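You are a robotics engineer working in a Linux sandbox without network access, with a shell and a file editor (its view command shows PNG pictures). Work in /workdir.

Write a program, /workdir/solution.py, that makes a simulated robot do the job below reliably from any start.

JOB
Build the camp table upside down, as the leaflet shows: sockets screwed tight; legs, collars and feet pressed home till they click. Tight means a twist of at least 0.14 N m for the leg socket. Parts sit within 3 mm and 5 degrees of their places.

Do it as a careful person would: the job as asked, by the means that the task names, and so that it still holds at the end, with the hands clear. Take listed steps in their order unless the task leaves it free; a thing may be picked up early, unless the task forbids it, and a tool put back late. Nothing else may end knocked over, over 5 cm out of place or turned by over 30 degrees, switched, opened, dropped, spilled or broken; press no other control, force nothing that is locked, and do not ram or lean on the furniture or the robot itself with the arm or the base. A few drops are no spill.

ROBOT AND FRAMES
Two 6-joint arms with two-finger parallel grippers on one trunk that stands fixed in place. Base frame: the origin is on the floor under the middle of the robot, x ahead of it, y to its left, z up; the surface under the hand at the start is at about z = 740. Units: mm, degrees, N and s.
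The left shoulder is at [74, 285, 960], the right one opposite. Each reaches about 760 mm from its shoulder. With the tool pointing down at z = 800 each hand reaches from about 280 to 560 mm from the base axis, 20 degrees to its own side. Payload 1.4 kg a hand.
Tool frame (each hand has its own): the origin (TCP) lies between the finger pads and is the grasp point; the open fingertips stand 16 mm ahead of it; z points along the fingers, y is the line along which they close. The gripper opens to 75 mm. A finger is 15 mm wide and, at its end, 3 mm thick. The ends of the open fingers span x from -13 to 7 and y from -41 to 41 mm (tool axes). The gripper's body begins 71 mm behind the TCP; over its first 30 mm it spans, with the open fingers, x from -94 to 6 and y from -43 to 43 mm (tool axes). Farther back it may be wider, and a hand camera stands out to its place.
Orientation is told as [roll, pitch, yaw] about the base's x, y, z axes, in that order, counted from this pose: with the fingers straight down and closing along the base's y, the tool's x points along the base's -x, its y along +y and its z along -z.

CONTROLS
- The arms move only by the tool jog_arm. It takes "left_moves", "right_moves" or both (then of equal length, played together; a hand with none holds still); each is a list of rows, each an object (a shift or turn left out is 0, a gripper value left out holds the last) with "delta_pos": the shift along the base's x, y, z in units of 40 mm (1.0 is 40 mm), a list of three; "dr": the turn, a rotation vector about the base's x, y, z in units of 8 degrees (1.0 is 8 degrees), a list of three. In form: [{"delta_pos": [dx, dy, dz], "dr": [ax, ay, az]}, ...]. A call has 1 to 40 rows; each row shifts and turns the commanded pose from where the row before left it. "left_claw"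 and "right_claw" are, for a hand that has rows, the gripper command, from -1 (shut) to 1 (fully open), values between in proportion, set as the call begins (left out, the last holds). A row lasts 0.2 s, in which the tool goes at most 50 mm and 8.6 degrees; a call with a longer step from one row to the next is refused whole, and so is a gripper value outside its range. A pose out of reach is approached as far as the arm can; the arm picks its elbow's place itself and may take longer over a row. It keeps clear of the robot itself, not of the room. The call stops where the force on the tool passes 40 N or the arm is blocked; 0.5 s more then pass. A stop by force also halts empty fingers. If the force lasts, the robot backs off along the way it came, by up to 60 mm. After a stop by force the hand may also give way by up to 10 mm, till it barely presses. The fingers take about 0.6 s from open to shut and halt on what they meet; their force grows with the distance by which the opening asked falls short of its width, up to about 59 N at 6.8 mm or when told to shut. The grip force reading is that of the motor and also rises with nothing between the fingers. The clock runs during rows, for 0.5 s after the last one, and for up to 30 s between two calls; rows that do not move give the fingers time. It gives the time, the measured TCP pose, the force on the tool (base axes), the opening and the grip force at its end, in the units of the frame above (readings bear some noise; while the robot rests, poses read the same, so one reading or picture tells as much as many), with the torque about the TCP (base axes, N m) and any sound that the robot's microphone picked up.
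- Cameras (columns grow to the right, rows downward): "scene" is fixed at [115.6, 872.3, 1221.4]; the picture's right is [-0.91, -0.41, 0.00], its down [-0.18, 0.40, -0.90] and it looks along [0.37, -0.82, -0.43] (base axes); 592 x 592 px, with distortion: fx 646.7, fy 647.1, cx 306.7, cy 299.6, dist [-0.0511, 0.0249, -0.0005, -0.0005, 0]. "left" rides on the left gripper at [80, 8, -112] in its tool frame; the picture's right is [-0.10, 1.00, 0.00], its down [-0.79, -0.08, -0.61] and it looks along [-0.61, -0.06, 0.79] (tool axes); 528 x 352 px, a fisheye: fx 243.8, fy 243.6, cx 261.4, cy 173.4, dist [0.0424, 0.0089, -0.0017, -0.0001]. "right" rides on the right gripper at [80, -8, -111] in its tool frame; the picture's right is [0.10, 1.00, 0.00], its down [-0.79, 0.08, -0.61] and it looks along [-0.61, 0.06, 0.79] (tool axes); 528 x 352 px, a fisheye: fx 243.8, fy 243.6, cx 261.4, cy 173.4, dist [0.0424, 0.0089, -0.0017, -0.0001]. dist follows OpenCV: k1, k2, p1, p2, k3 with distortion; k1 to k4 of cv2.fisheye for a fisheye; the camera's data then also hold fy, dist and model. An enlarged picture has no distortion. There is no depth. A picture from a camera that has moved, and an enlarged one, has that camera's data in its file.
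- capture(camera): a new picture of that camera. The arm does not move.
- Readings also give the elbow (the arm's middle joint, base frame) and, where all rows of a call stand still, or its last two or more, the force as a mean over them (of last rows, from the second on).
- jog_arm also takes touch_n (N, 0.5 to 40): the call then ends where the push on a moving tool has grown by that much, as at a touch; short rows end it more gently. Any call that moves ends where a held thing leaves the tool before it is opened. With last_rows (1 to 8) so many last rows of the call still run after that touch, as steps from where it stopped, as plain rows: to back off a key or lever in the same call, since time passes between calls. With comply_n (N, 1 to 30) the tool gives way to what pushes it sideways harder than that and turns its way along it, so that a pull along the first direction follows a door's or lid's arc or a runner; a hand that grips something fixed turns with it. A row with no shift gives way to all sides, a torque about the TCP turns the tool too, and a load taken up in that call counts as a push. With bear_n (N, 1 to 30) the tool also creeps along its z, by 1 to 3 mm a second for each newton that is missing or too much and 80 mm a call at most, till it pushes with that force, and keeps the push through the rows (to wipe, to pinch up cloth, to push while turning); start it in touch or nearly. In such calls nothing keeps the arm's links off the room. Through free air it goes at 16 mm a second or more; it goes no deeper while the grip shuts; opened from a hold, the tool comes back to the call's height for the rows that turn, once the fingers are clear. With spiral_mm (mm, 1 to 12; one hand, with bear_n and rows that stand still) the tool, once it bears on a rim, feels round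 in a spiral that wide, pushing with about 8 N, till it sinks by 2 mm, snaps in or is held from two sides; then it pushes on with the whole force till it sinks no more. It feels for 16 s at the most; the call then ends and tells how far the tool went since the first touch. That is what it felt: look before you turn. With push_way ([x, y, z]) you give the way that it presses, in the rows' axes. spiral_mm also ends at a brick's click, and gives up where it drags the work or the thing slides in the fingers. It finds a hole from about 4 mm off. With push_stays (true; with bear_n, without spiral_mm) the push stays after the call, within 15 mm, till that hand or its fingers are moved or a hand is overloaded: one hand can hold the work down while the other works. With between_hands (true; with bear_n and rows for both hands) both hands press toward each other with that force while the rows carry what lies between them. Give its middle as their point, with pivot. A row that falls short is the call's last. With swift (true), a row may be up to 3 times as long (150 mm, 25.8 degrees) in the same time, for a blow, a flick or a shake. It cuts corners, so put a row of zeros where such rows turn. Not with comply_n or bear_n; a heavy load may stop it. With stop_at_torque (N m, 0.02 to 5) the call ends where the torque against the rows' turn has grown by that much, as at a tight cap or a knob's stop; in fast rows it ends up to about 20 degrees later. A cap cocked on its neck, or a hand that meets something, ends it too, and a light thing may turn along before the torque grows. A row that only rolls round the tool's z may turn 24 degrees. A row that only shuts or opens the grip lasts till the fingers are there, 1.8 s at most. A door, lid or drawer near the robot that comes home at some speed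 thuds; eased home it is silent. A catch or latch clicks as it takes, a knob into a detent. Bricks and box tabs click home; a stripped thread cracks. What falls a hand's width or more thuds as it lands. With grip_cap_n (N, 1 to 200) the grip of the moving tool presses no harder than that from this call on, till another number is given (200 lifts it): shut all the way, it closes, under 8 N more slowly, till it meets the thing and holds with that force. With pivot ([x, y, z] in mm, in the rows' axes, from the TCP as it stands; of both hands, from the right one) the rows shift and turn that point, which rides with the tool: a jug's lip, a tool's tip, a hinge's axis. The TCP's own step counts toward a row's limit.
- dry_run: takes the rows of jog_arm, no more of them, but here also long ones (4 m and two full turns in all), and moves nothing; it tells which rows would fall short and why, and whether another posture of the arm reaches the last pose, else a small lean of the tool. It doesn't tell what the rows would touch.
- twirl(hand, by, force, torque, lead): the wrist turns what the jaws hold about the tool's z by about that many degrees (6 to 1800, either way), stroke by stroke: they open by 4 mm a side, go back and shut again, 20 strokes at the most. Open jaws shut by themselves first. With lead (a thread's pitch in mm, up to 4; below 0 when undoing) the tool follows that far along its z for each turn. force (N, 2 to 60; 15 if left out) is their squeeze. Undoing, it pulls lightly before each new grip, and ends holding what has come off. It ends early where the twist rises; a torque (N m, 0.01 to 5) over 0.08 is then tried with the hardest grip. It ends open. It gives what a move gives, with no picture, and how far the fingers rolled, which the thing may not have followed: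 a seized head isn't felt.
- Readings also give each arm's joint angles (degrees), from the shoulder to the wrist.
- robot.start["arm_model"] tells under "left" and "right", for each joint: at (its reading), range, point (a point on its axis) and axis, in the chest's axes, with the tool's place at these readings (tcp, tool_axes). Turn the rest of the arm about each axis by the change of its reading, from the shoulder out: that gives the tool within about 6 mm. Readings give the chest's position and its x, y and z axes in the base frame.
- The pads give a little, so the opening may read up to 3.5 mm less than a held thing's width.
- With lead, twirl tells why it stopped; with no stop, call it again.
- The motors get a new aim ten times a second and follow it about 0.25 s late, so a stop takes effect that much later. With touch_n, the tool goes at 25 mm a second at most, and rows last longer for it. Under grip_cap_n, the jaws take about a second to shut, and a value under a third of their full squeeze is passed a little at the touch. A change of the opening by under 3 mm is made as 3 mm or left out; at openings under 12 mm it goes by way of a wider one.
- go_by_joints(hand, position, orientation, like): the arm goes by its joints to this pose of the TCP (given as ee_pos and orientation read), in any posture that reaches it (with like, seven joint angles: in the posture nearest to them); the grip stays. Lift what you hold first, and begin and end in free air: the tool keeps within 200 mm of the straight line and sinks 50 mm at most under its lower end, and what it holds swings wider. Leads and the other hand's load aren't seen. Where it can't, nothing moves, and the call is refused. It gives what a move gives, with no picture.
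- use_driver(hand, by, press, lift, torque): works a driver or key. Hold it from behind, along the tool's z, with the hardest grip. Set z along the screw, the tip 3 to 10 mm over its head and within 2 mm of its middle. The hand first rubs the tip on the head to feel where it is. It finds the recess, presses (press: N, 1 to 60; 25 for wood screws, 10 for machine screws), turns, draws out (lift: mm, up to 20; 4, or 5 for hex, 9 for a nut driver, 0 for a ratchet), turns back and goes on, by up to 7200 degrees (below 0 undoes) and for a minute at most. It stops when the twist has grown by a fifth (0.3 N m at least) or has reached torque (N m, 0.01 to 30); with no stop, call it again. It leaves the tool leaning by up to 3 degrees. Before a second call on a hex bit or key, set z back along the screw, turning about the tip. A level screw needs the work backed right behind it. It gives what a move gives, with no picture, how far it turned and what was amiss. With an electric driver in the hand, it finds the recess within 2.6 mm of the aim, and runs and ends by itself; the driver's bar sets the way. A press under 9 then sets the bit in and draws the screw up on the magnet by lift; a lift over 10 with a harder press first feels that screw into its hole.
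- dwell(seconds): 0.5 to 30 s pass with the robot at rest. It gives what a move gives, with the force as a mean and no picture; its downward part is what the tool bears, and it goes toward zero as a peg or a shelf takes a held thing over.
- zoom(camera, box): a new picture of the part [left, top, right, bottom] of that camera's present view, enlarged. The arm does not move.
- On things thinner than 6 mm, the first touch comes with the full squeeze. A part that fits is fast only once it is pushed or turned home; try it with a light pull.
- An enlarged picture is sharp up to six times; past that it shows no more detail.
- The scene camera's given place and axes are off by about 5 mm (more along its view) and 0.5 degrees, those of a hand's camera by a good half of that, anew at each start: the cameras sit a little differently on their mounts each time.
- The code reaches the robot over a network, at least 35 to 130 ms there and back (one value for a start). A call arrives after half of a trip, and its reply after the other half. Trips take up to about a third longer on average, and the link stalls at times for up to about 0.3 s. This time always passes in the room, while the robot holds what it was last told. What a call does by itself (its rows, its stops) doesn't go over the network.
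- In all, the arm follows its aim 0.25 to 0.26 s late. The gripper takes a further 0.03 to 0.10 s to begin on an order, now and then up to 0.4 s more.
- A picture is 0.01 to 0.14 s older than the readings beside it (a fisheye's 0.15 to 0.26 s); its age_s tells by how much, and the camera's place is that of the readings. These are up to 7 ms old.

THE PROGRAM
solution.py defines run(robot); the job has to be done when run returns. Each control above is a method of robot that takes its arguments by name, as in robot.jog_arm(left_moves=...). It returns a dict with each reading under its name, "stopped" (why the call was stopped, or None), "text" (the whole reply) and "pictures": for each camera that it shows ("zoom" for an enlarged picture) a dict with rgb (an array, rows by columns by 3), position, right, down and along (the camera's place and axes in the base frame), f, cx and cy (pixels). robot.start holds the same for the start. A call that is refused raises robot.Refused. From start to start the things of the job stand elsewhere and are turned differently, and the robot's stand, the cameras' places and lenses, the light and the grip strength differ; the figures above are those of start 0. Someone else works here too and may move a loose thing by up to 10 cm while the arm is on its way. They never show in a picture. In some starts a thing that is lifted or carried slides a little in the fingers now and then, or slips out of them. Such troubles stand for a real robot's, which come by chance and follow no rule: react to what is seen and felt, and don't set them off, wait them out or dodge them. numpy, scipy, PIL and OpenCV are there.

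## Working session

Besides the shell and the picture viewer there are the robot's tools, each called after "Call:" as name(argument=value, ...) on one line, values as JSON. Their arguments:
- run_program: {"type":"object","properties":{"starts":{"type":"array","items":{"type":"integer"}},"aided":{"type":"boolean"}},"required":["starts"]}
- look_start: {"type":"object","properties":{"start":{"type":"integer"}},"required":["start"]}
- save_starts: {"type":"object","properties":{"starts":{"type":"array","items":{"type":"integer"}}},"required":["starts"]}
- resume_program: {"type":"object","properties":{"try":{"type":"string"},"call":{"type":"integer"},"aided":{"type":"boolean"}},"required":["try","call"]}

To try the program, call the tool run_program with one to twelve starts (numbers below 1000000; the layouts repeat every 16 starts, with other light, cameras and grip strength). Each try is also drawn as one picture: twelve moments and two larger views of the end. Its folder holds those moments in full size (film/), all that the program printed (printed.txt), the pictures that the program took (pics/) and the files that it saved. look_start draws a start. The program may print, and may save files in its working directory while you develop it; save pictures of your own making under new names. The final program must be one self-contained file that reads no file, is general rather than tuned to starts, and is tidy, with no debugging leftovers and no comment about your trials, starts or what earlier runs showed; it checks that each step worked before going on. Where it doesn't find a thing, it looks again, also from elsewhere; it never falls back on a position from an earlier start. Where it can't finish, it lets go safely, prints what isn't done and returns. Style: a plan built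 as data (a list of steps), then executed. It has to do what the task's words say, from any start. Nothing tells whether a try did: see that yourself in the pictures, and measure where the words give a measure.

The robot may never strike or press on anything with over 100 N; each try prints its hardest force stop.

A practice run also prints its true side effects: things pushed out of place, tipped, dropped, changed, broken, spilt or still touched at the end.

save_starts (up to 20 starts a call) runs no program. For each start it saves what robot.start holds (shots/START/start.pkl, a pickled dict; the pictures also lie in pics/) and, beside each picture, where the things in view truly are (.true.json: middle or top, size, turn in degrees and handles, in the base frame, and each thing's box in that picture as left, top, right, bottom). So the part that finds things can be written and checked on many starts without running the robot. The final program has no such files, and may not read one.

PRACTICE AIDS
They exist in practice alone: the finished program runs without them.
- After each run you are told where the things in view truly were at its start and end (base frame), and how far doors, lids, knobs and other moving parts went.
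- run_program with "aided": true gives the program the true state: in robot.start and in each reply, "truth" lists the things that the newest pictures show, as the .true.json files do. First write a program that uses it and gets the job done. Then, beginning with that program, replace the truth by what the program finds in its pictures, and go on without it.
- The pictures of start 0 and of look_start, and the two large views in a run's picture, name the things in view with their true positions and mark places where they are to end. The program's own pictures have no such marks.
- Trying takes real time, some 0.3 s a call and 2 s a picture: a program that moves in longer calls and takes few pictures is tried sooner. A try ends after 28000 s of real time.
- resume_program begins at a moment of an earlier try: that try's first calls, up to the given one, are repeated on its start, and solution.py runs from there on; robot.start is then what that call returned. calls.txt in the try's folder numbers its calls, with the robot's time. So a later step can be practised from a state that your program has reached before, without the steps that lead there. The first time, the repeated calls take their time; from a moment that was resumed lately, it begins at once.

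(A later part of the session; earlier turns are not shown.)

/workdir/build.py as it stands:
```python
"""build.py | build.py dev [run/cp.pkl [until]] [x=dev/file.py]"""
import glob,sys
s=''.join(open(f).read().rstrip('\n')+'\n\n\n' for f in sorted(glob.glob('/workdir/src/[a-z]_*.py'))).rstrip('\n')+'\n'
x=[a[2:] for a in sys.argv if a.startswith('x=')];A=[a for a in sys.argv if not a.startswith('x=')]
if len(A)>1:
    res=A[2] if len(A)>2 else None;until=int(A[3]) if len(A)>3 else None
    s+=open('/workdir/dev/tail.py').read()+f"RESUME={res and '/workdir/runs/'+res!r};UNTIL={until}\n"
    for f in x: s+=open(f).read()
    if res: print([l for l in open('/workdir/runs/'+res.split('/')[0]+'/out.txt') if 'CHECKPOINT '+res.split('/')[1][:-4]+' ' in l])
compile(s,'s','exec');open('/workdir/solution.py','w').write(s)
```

```bash
cd /workdir; W=170 dev/o 032_start73 570 586 all | grep -v -e " obs " -e " = " | cut -c1-170 | tail -22; echo; W=170 dev/o 032_start77 600 614 all | grep -v -e " obs " -e " = " | cut -c1-170 | tail -18;  echo; W=170 dev/o 032_start72 328 340 all | grep -v -e " obs " -e " = " | cut -c1-170 | tail -14
```

```text
[570 1072] . tighten [337.1 266.8 798.8] lag [ 0.4 0.6 -0.5 -4.5 1. -1.9] F [ 0. 1.5 -0.1] Mz 0.0 w 22.8
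[572 1073] . tighten [337.6 267. 798.9] lag [ 0.2 0.6 -1.2 -5. 0.5 -1.9] F [-1.2 0.8 0.8] Mz 0.18 w 22.4
[574 1074] . tighten [337.5 266.4 799.8] lag [ 0.1 0.3 -1.2 -3.5 0.3 -0.9] F [ 0.1 1.4 -1.2] Mz 0.16 w 22.4
[575 1075] . grip [338. 265.5 800.4] lag [-0. 0.5 -0.7 -4. 1.3 -1.5] F [ 0. 1.1 -1.3] Mz 0.02 w 44.4
[577 1080] . grip [334.6 266. 799.4] lag [ 0.1 0.3 -0.1 -0.6 0.3 -0.7] F [ 0. -0.5 0.3] Mz 0.04 w 24.1
[578 1086] . twist [335.7 267.5 801.3] lag [-1.7 0.3 -1. -0.1 -4.8 -2.3] F [1.3 1.1 0.6] Mz 0.09 w 22.0
[579 1088] . grip [335.2 262.9 801.5] lag [-0.9 0.2 -0.3 0.4 -0.1 -2.5] F [ 0.1 0.1 -0.4] Mz 0.01 w 43.8
[581 1094] . screw [331.5 266.1 799.5] lag [ 0.3 -0.1 -0.1 0.4 -0.2 -0.3] F [ 1.4 -0.6 -0.7] Mz -0.02 w 43.8
[581 1094] tighten left <function Builder.screw.<locals>.tools at 0x7fe701343880>
[583 1096] . grip [333.1 267.7 799.8] lag [-0.3 0.6 0.2 -2. -1.6 -0.4] F [ 0.9 0. -0.6] Mz 0.02 w 0.0
[583 1096] SETBACK the left fingers didn't close on the part as they should
[583 1096] FAILED _perform2 socket/3 the left fingers didn't close on the part as they should
[583 1096] recover
[583 1096] free_hand left
[584 1097] . ease [333.5 268.7 799.7] lag [-0.1 0.1 0.3 -0.4 -1. 0.1] F [-0.2 -0.4 0.1] Mz -0.02 w 0.0
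[585 1099] . grip [333.8 268.7 799.8] lag [-0. 0.2 0.2 -0.7 -1. 0. ] F [ 0.7 -0.3 0.8] Mz 0.01 w 44.4

[604 1175] inspect right view [] []
[605 1175] identify [ 457.9 -420.8 754.7] ['socket', 'foot'] -> socket [ 457.9 -426. 769.5] tilt 126 q0.78
[605 1175] route socket [ 457.9 -426. 769.5] [] 1s
[605 1175] make_room [<socket board None>]
[605 1175] shift_aside <socket board None> M(right ga128+ w30 [-7.3 0. 0.4] S[ 387.6 -196.8 767. ]t96)
[605 1175] grasp <socket board None> M(right ga128+ w30 [-7.3 0. 0.4] S[ 387.6 -196.8 767. ]t96)
[606 1186] . grip [ 335.8 -310.7 833.6] lag [-0.1 -0.2 0.1 0.8 0.4 0.2] F [-0.5 0.3 0.8] Mz 0.02 w 44.0
[608 1190] remeasure right <socket board None>
[609 1190] identify [ 457.8 -426.1 769.6] ['socket'] -> socket [ 453.9 -425.9 773.8] tilt 17 q0.62
[609 1190] refit socket [ 459.7 -426.6 771.3] tilt 136.1 q0.69 v0.7 moved [-0.2 10. 6. 1.9 -0.5 1.7]
[612 1196] . grip [ 447.2 -423. 791.7] lag [-1.1 -1.5 0.1 6.1 -3.9 -1.7] F [-2. 0. 1.6] Mz -0.01 w 0.0
[612 1196] SETBACK the right fingers didn't close on the part as they should
[612 1196] FAILED _perform2 socket/0 the right fingers didn't close on the part as they should
[612 1196] recover
[612 1196] free_hand right
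[613 1198] . ease [ 443.5 -421.4 790.9] lag [-0.3 -0.7 -0. 3.8 -1.6 0.8] F [ 5.6 -2.9 -0.4] Mz 0.02 w 0.0
[613 1198] release right <socket board None> [ 445.9 -427.1 785.7]
[614 1199] . ease [ 440.7 -420.6 789.9] lag [-0.3 -0.7 0.1 2.9 -0.8 1.1] F [ 0.6 -0.1 -0.9] Mz -0.04 w 0.0

[331 616] . grip [567.8 -75.9 798.3] lag [-0.5 0.1 -0. -1.4 -0.2 -2.6] F [0.7 2. 0.4] Mz -0.08 w 23.7
[332 621] . twist [576.2 -81. 796.3] lag [0. 0. 0. 0. 0. 0.] F [6.2 2.9 5.2] Mz -0.07 w 18.4 stopped in row 17 (right hand): the held thing left the tool; the commanded p
[333 622] . grip [567.6 -83.6 790.5] lag [ 1. -1.8 0. 8.6 2.8 5.2] F [-0.1 0.5 0.3] Mz -0.01 w 44.4
[335 626] . screw [547.5 -75.8 787.7] lag [ 2.8 1.3 -0.9 14. 0.4 7.1] F [-3.2 -1.4 0. ] Mz -0.03 w 44.4
[335 626] tighten right <function Builder.screw.<locals>.tools at 0x7f4835bd8400>
[338 630] SETBACK something is in the right hand's way
[338 630] FAILED _perform2 socket/0 something is in the right hand's way
[338 630] recover
[338 630] free_hand right
[339 631] . ease [546.8 -76.3 786. ] lag [-0. -0.1 -0. 0. 0. 0.1] F [ 1. -0.1 0.8] Mz 0.01 w 44.4
[340 632] . grip [546.7 -76.3 786. ] lag [-0. -0.1 -0. 0.1 0. 0.1] F [ 1.6 0.1 -0.7] Mz 0.0 w 44.4
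 [333.8 -21.4 934.5]] 6 [[0. 0. ]
```

```bash
cd /workdir; W=190 dev/o 032_start73 556 600 all | grep -v -e " = " | cut -c1-190 | tail -50
```

```text
[557 1064] . grip [330.1 264.9 799.3] lag [ 0.2 0.2 0. -0.2 -0.2 0.1] F [ 0. -0.7 0.5] Mz 0.02 w 24.1
[558 1065] . tighten [332.8 264.1 799.2] lag [ 0.3 0.6 -1.3 -5.2 0.9 -2.3] F [-0.9 1.3 0.4] Mz 0.16 w 24.1
[559 1065] obs r True tool/top moved [-0. 0. 0.5 2.3 -2. 0.1] top [ -2.8 409.9 131.8] board [ 0.5 376.5 105.7 753.7]
[560 1066] . tighten [334.1 265.4 799. ] lag [ 0.5 0.6 -1.6 -4.6 1.2 -2.1] F [-1. 0.3 -0.2] Mz 0.2 w 24.1
[561 1066] obs r True tool/top moved [-0. -0. 0.3 1.6 -0.9 0.1] top [ -3.1 410.2 132.2] board [ 0.5 376.5 105.7 753.7]
[562 1067] . tighten [333.8 265.3 799.2] lag [ 0.5 0.4 -2.1 -3.2 2.1 -2.2] F [-2.7 -0.4 -0.3] Mz 0.38 w 24.1
[563 1067] obs r True tool/top moved [ 0. 0. 0.7 5.8 -0.5 0. ] top [ -3.8 409. 131.6] board [ 0.5 376.5 105.7 753.7]
[564 1068] . tighten [335.5 265.6 799.1] lag [ 0.5 0.7 -2.6 -4.6 2. -2.1] F [0. 0.5 0.3] Mz 0.32 w 24.1
[565 1068] obs r True tool/top moved [ 0. 0. 0.6 3.8 -0.8 0. ] top [ -4.4 409. 131.3] board [ 0.5 376.5 105.7 753.7]
[566 1069] . tighten [336. 266.1 799. ] lag [ 0.6 0.4 -1.9 -3.5 2.1 -2. ] F [ 0.2 -0.5 0.6] Mz 0.23 w 23.8
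[567 1069] obs r True tool/top moved [-0. -0. 0. 0.1 0.2 0. ] top [ -4.4 408.9 131.1] board [ 0.5 376.5 105.7 753.7]
[568 1071] . tighten [336.2 266.4 799. ] lag [ 0.6 0.6 -1.3 -3.7 1.5 -2. ] F [ 0.9 -0.2 -0.1] Mz 0.11 w 23.4
[569 1071] obs r True tool/top moved [-0. -0. -0. -0.1 0.1 0. ] top [ -4.4 409. 130.9] board [ 0.5 376.5 105.7 753.7]
[570 1072] . tighten [337.1 266.8 798.8] lag [ 0.4 0.6 -0.5 -4.5 1. -1.9] F [ 0. 1.5 -0.1] Mz 0.0 w 22.8
[571 1072] obs r True tool/top moved [-0. -0. -0. 0.1 0.2 0. ] top [ -4.4 408.9 130.8] board [ 0.5 376.5 105.7 753.7]
[572 1073] . tighten [337.6 267. 798.9] lag [ 0.2 0.6 -1.2 -5. 0.5 -1.9] F [-1.2 0.8 0.8] Mz 0.18 w 22.4
[573 1073] obs r True tool/top moved [-0. -0. -0. -0.1 0. 0. ] top [ -4.4 409. 130.7] board [ 0.5 376.5 105.7 753.7]
[574 1074] . tighten [337.5 266.4 799.8] lag [ 0.1 0.3 -1.2 -3.5 0.3 -0.9] F [ 0.1 1.4 -1.2] Mz 0.16 w 22.4
[575 1075] . grip [338. 265.5 800.4] lag [-0. 0.5 -0.7 -4. 1.3 -1.5] F [ 0. 1.1 -1.3] Mz 0.02 w 44.4
[577 1080] . grip [334.6 266. 799.4] lag [ 0.1 0.3 -0.1 -0.6 0.3 -0.7] F [ 0. -0.5 0.3] Mz 0.04 w 24.1
[578 1086] . twist [335.7 267.5 801.3] lag [-1.7 0.3 -1. -0.1 -4.8 -2.3] F [1.3 1.1 0.6] Mz 0.09 w 22.0
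[579 1088] . grip [335.2 262.9 801.5] lag [-0.9 0.2 -0.3 0.4 -0.1 -2.5] F [ 0.1 0.1 -0.4] Mz 0.01 w 43.8
[580 1088] obs r True tool/top moved [ 0. 0. -0.6 -3.4 1.1 0. ] top [ -3.7 408.2 130.7] board [ 0.5 376.5 105.7 753.7]
[581 1094] . screw [331.5 266.1 799.5] lag [ 0.3 -0.1 -0.1 0.4 -0.2 -0.3] F [ 1.4 -0.6 -0.7] Mz -0.02 w 43.8
[581 1094] tighten left <function Builder.screw.<locals>.tools at 0x7fe701343880>
[583 1096] . grip [333.1 267.7 799.8] lag [-0.3 0.6 0.2 -2. -1.6 -0.4] F [ 0.9 0. -0.6] Mz 0.02 w 0.0
[583 1096] SETBACK the left fingers didn't close on the part as they should
[583 1096] FAILED _perform2 socket/3 the left fingers didn't close on the part as they should
[583 1096] recover
[583 1096] free_hand left
[584 1097] . ease [333.5 268.7 799.7] lag [-0.1 0.1 0.3 -0.4 -1. 0.1] F [-0.2 -0.4 0.1] Mz -0.02 w 0.0
[585 1099] . grip [333.8 268.7 799.8] lag [-0. 0.2 0.2 -0.7 -1. 0. ] F [ 0.7 -0.3 0.8] Mz 0.01 w 44.4
[589 1107] obs ignored
[589 1107] obs l False tool/top moved [ 0. -0. -0. 0. 0. 0.] top [ -3.7 408.2 130.7] board [ 0.5 376.5 105.7 753.7]
[589 1107] obs ignored
[589 1107] obs l False tool/top moved [ 0. -0. -0. 0. 0. 0.] top [ -3.7 408.2 130.7] board [ 0.5 376.5 105.7 753.7]
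[589 1107] obs l True tool/top moved [-0. -0.1 -2.3 -1. 23.1 -0.3] top [ -1.4 409. 107.1] board [ 0.5 376.5 105.7 753.6]
[589 1107] CHECKPOINT cp04 pics 169 cpu 160
[589 1107] perform socket/3
[589 1107] screw socket/3
[589 1107] confirm left <socket top 3>
[590 1107] obs l True tool/top moved [-0. -0.1 -0. 0.4 -0.1 0.1] top [ -1.4 408.9 107.2] board [ 0.5 376.5 105.6 753.6]
[592 1111] obs l True tool/top moved [-0.2 -0.1 -0.2 0.7 -1.4 -0.4] top [ -1.4 408.8 107.7] board [ 0.5 376.4 105.7 753.7]
[592 1111] remeasure left <socket top 3>
[593 1111] refit socket [327.9 239.6 781.5] tilt 0.2 q0.80 v1.0 moved [ 0.1 0.2 0. 0.9 -0.1 1.7]
[594 1113] . grip [380.5 209.1 870. ] lag [ 0. 0. 0. 0.1 -0.1 0.1] F [-0.3 -0.6 0.3] Mz -0.02 w 44.4
[597 1120] obs l True tool/top moved [ 0. 0.1 0. -0.5 -0.4 -0.3] top [ -1.4 408.8 107.9] board [ 0.5 376.4 105.8 753.7]
[600 1125] . grip [326.6 240. 796.8] lag [ 0.2 -0.2 -0.2 0.3 0.5 0.6] F [-0.3 0.1 -0.2] Mz 0.02 w 24.8
```

```bash
cd /workdir; W=170 dev/o 032_start77 0 660 | grep -e FAILED -e perform -e "grasp <" -e "refit" -e "identify.*socket \[" | cut -c1-170 | tail -42
```

```text
[303 599] identify [ 226.3 -465.8 754.5] ['socket', 'foot'] -> socket [ 230.9 -446.4 753.6] tilt 96 q0.97
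[304 599] identify [ 303.3 -430.8 754.5] ['socket', 'foot'] -> socket [ 299.2 -442. 763.6] tilt 22 q0.39
[305 599] identify [ 270. -430.3 754.5] ['socket', 'foot'] -> socket [ 243.9 -436.1 753.6] tilt 96 q0.42
[322 646] identify [309.5 195.2 754.5] ['socket', 'foot'] -> socket [303.4 188.6 774. ] tilt 55 q0.67
[328 658] identify [346.6 188.9 754. ] ['socket', 'foot'] -> socket [366.3 163.6 778.6] tilt 61 q0.55
[329 658] identify [286.1 150.5 754. ] ['socket', 'foot'] -> socket [281.3 165. 780.8] tilt 39 q0.61
[332 667] identify [493.8 136.1 754.5] ['socket', 'foot'] -> socket [469.9 161.9 778.6] tilt 134 q0.61
[339 676] identify [481.8 399.7 754.2] ['socket', 'foot'] -> socket [501.6 401.6 771.5] tilt 127 q0.65
[342 682] identify [394. 392.2 754.2] ['socket', 'foot'] -> socket [367.8 408.1 764.3] tilt 96 q0.30
[347 692] identify [469.9 161.9 778.6] ['socket', 'foot'] -> socket [468.4 130.4 776.1] tilt 0 q0.71
[348 692] identify [502.5 366.6 754. ] ['socket', 'foot'] -> socket [526. 379.2 764.1] tilt 96 q0.64
[352 701] identify [281.3 165. 780.8] ['socket', 'foot'] -> socket [288.4 157.3 776.1] tilt 1 q0.31
[355 706] perform socket/2
[355 706] grasp <socket board None> M(right ga90- w30 [9.5 0. 8.4] S[395.6 25. 772.4]t96)
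[360 721] identify [ 333.6 -442.2 753.5] ['socket'] -> socket [ 334. -442. 758.2] tilt 77 q0.76
[360 721] refit socket [ 334. -442. 758.2] tilt 76.6 q0.76 v1.0 moved [18.8 -8.9 3.6 0.4 0.1 4.7]
[360 721] grasp <socket board None> M(right ga50- w24 [ 7.3 0. 38.5] S[ 283.3 -116.8 756.1]t0)
[364 728] refit socket [ 333.7 -441.3 758.4] tilt 75.8 q0.86 v1.0 moved [ 1.1 0.3 0.4 -0.3 0.7 0.2]
[411 792] refit socket [ 330.2 -114.8 778.2] tilt 0.1 q0.79 v0.7 moved [ 0.1 0.1 -0. 0.5 -0.6 -1.8]
[475 938] perform socket/3
[475 938] grasp <socket board None> M(right ga100- w30 [9.4 0. 7.7] S[421.8 -15.9 773.3]t96)
[480 949] refit socket [ 233.8 -447.4 754.1] tilt 96.4 q0.92 v1.0 moved [-0. 0.3 -0.5 0.4 -2.2 -0.1]
[494 970] grasp <socket top None> M(right ga60+ w24 [-8.2 0. 39.1] S[330. 144.1 757. ]t0)
[498 979] refit socket [406.3 -2.4 771. ] tilt 96.4 q0.98 v1.0 moved [ 0. -0.1 -1. -1.6 -1.4 0. ]
[533 1018] refit socket [331.5 144.6 782.5] tilt 0.1 q0.86 v1.0 moved [ 0. -0.1 -0. 0.2 0.7 2.1]
[601 1169] perform socket/0
[605 1175] identify [ 457.9 -420.8 754.7] ['socket', 'foot'] -> socket [ 457.9 -426. 769.5] tilt 126 q0.78
[605 1175] grasp <socket board None> M(right ga128+ w30 [-7.3 0. 0.4] S[ 387.6 -196.8 767. ]t96)
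[609 1190] identify [ 457.8 -426.1 769.6] ['socket'] -> socket [ 453.9 -425.9 773.8] tilt 17 q0.62
[609 1190] refit socket [ 459.7 -426.6 771.3] tilt 136.1 q0.69 v0.7 moved [-0.2 10. 6. 1.9 -0.5 1.7]
[612 1196] FAILED _perform2 socket/0 the right fingers didn't close on the part as they should
[618 1202] refit socket [ 461.9 -427.2 772.2] tilt 146.9 q0.75 v0.7 moved [ 4.6 11.3 0.4 2.2 -0.6 0.9]
[620 1210] perform socket/0
[620 1210] grasp <socket board None> M(right ga130- w30 [7.3 0. 6.1] S[ 407.5 -177. 767.1]t96)
[624 1222] identify [ 461.9 -427.2 772.2] ['socket'] -> socket [ 472.7 -445.3 759.4] tilt 118 q0.54
[624 1222] refit socket [ 459.3 -428. 771.7] tilt 143.6 q0.24 v1.0 moved [ 6.5 -1.7 1.4 -2.5 -0.8 -0.5]
[626 1222] identify [ 461.8 -427.2 772.2] ['socket'] -> socket [ 465.3 -439.4 760.1] tilt 122 q0.67
[626 1222] refit socket [ 465.3 -439.4 760.1] tilt 121.6 q0.67 v1.0 moved [-24.3 -16.4 -89.6 3.4 -12.1 -12. ]
[626 1222] grasp <socket board None> M(right ga90- w30 [9.5 0. 8.4] S[ 421.5 -182.9 767.1]t96)
[630 1238] refit socket [ 463.4 -436.6 759.8] tilt 120.0 q0.93 v0.7 moved [-1.6 -0.2 -0.4 -1.8 2.8 -0.3]
[646 1262] grasp <socket board None> M(right ga50- w24 [ 7.3 0. 38.5] S[ 481.5 -120.4 756.8]t0)
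[650 1268] refit socket [ 410.5 -196.2 764.9] tilt 96.0 q0.90 v1.0 moved [-0.3 0.3 -0.2 3.1 0.8 0.1]
```

```bash
cd /workdir; export OMP_NUM_THREADS=1; (timeout 560 python dev/w3.py 032_start70/cp00.pkl 032_start71/cp00.pkl 032_start72/cp00.pkl 032_start75/cp00.pkl 032_start73/cp00.pkl > /tmp/o68.txt 2>&1 &); timeout 540 python dev/w3.py 031_start64/cp00.pkl 031_start66/cp00.pkl 031_start67/cp00.pkl 032_start78/cp00.pkl 032_start68/cp00.pkl > /tmp/o76.txt 2>&1; sleep 15; cat /tmp/o68.txt /tmp/o76.txt | grep -v "final\|aside socket.*ga\(90\|100\|80\|50\|40\|60\) \|brace" | cut -c1-150
```

```text
    aside collar [ 310. -240.  748.] r pt0 ga0 w22 > [397, -266, 753] t0; open 36 q [ 15.  27. 128.  25.  90.  -3.] gap [2.78] 4s
    aside foot [ 541. -261.  766.] r pt50 ga50 w23 > [430, 179, 754] t0; open 37 q [  6.  36. 125. -34.  91.   3.] gap [9.69] 2s
    aside socket [ 304. -135.  754.] l pt70 ga70 w30 > [401, -171, 767] t96; open 44 q [61. 50. 86. 21. 93.  9.] gap [7.01] 2s
    aside collar [ 528. -293.  756.] r pt30 ga30 w22 > [387, -196, 750] t0; open 36 q [  2.  40. 105.   9.  92.   1.] gap [2.99] 5s
    aside foot [ 533. -160.  762.] r pt30 ga30 w23 > [452, -170, 750] t0; open 37 q [17. 43. 97. 13. 89. -3.] gap [9.22] 2s
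    aside leg [ 563. -258.  832.] r pt30 ga30 w12 > [359, -126, 776] t0; open 26 q [ 4. 38. 81. 36. 92.  5.] gap [22.15] 9s
    aside leg [ 564. -315.  832.] r pt30 ga30 w12 > [529, -121, 776] t0; open 26 q [-3. 37. 78. 39. 88. -1.] gap [25.] 12s
  slow 18
    aside socket [ 195. -321.  755.] r pt70 ga70 w24 > [406, -168, 768] t96; open 38 q [-27.  34. 132.  39.  83.  18.] gap [4.43] 3s
    aside socket [ 524. -401.  755.] r pt110 ga110 w30 > [438, -17, 774] t96; open 44 q [-13.  55.  74.  48.  79. -70.] gap [7.57] 4s
    aside leg [ 556. -270.  832.] r pt30 ga30 w12 > [354, -78, 776] t0; open 26 q [ 4. 35. 86. 31. 93.  1.] gap [22.15] 6s
    aside socket [ 648. -459.  754.] r pt70 ga70 w24 > [432, -269, 768] t96; open 38 q [-14.  77.  33.  45. 101.  23.] gap [3.66] 1s
    aside collar [ 557. -233.  757.] r pt50 ga50 w22 > [402, 213, 751] t0; open 36 q [  6.  41. 118. -29.  88.  -1.] gap [2.5] 4s
    aside foot [ 530. -312.  763.] r pt50 ga50 w23 > [415, 239, 751] t0; open 37 q [ -3.  35. 127. -34.  88.   0.] gap [9.7] 2s
    aside foot [ 746. -285.  752.] r pt50 ga50 w23 > [484, -319, 751] t0; open 30 q [ 1. 76. 46.  7. 93.  3.] gap [1.99] 5s
    aside foot [ 521. -206.  762.] r pt10 ga10 w23 > [374, -215, 751] t0; open 37 q [10. 55. 71. 46. 89.  2.] gap [10.64] 2s
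    aside socket [ 448. -184.  766.] r pt130 ga130 w30 > [387, -23, 774] t96; open 44 q [ 14.  25. 132. -12.  78. -32.] gap [2.17] 8s
    aside socket [ 558. -379.  755.] r pt70 ga70 w30 > [401, 11, 774] t96; open 44 q [-12.  55.  73.  35.  66. -53.] gap [4.59] 3s
    aside collar [ 412. -238.  763.] r pt90 ga90 w22 > [425, -219, 763] t90; open 36 q [ 9. 41. 99. 39. 88.  9.] gap [4.5] 1s
    aside leg [ 656. -297.  831.] r pt50 ga50 w16 > [633, -45, 775] t0; open 30 q [ 2. 46. 86. -2. 91.  2.] gap [17.12] 6s
    aside leg [ 657. -240.  831.] r pt50 ga50 w16 > [463, -39, 775] t0; open 30 q [ 7. 47. 84. -1. 87. -1.] gap [20.31] 9s
    aside foot [ 573. -238.  763.] r pt20 ga20 w23 > [487, -364, 740] t0; open 37 q [ 8. 55. 71. 34. 89. -3.] gap [9.76] 11s
    aside socket [ 753. -266.  754.] r pt142 ga145 w30 > [407, -180, 767] t96; open 44 q [ 5. 78. 40. 16. 94. 10.] gap [4.09] 16s
  slow 18
    aside collar [ 549. -202.  757.] r pt30 ga30 w22 > [453, -181, 751] t0; open 36 q [13. 45. 94. 11. 90.  2.] gap [2.96] 4s
    aside foot [ 576. -124.  763.] r pt50 ga50 w23 > [494, -130, 751] t0; open 37 q [ 20.  45. 106. -21.  89.   1.] gap [9.75] 1s
    aside foot [ 424. -303.  763.] r pt20 ga20 w23 > [429, -128, 751] t0; open 37 q [  1.  27. 122.  11.  89.   1.] gap [9.7] 2s
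```

```bash
cd /workdir && cp -r src /tmp/src_033 && python dev/lint.py; python build.py dev && wc -l solution.py src/*.py && python -c "import ast;ast.parse(open('solution.py').read())" && ls runs && df -h . | tail -1
```

```text
unused ['run']
no attr set()
unused methods ['screw', 'thread']
lines 2609 long []
  2763 solution.py
   203 src/a_geo.py
   146 src/b_shapes.py
   400 src/c_vision.py
   174 src/d_belief.py
   250 src/e_arm.py
   238 src/f_world.py
   449 src/g_plan.py
   154 src/h_find.py
   586 src/i_skills.py
  5363 total
028_start32
028_start33
028_start34
028_start35
028_start36
028_start37
028_start38
028_start39
028_start40
028_start41
028_start42
028_start43
030_start44
030_start45
030_start46
030_start47
030_start48
030_start49
030_start50
030_start51
030_start52
030_start53
030_start54
030_start55
031_start56
031_start57
031_start58
031_start59
031_start60
031_start61
031_start62
031_start63
031_start64
031_start65
031_start66
031_start67
032_start68
032_start69
032_start70
032_start71
032_start72
032_start73
032_start74
032_start75
032_start76
032_start77
032_start78
032_start79
/dev/vda        252G   14G   68G  17% /
```

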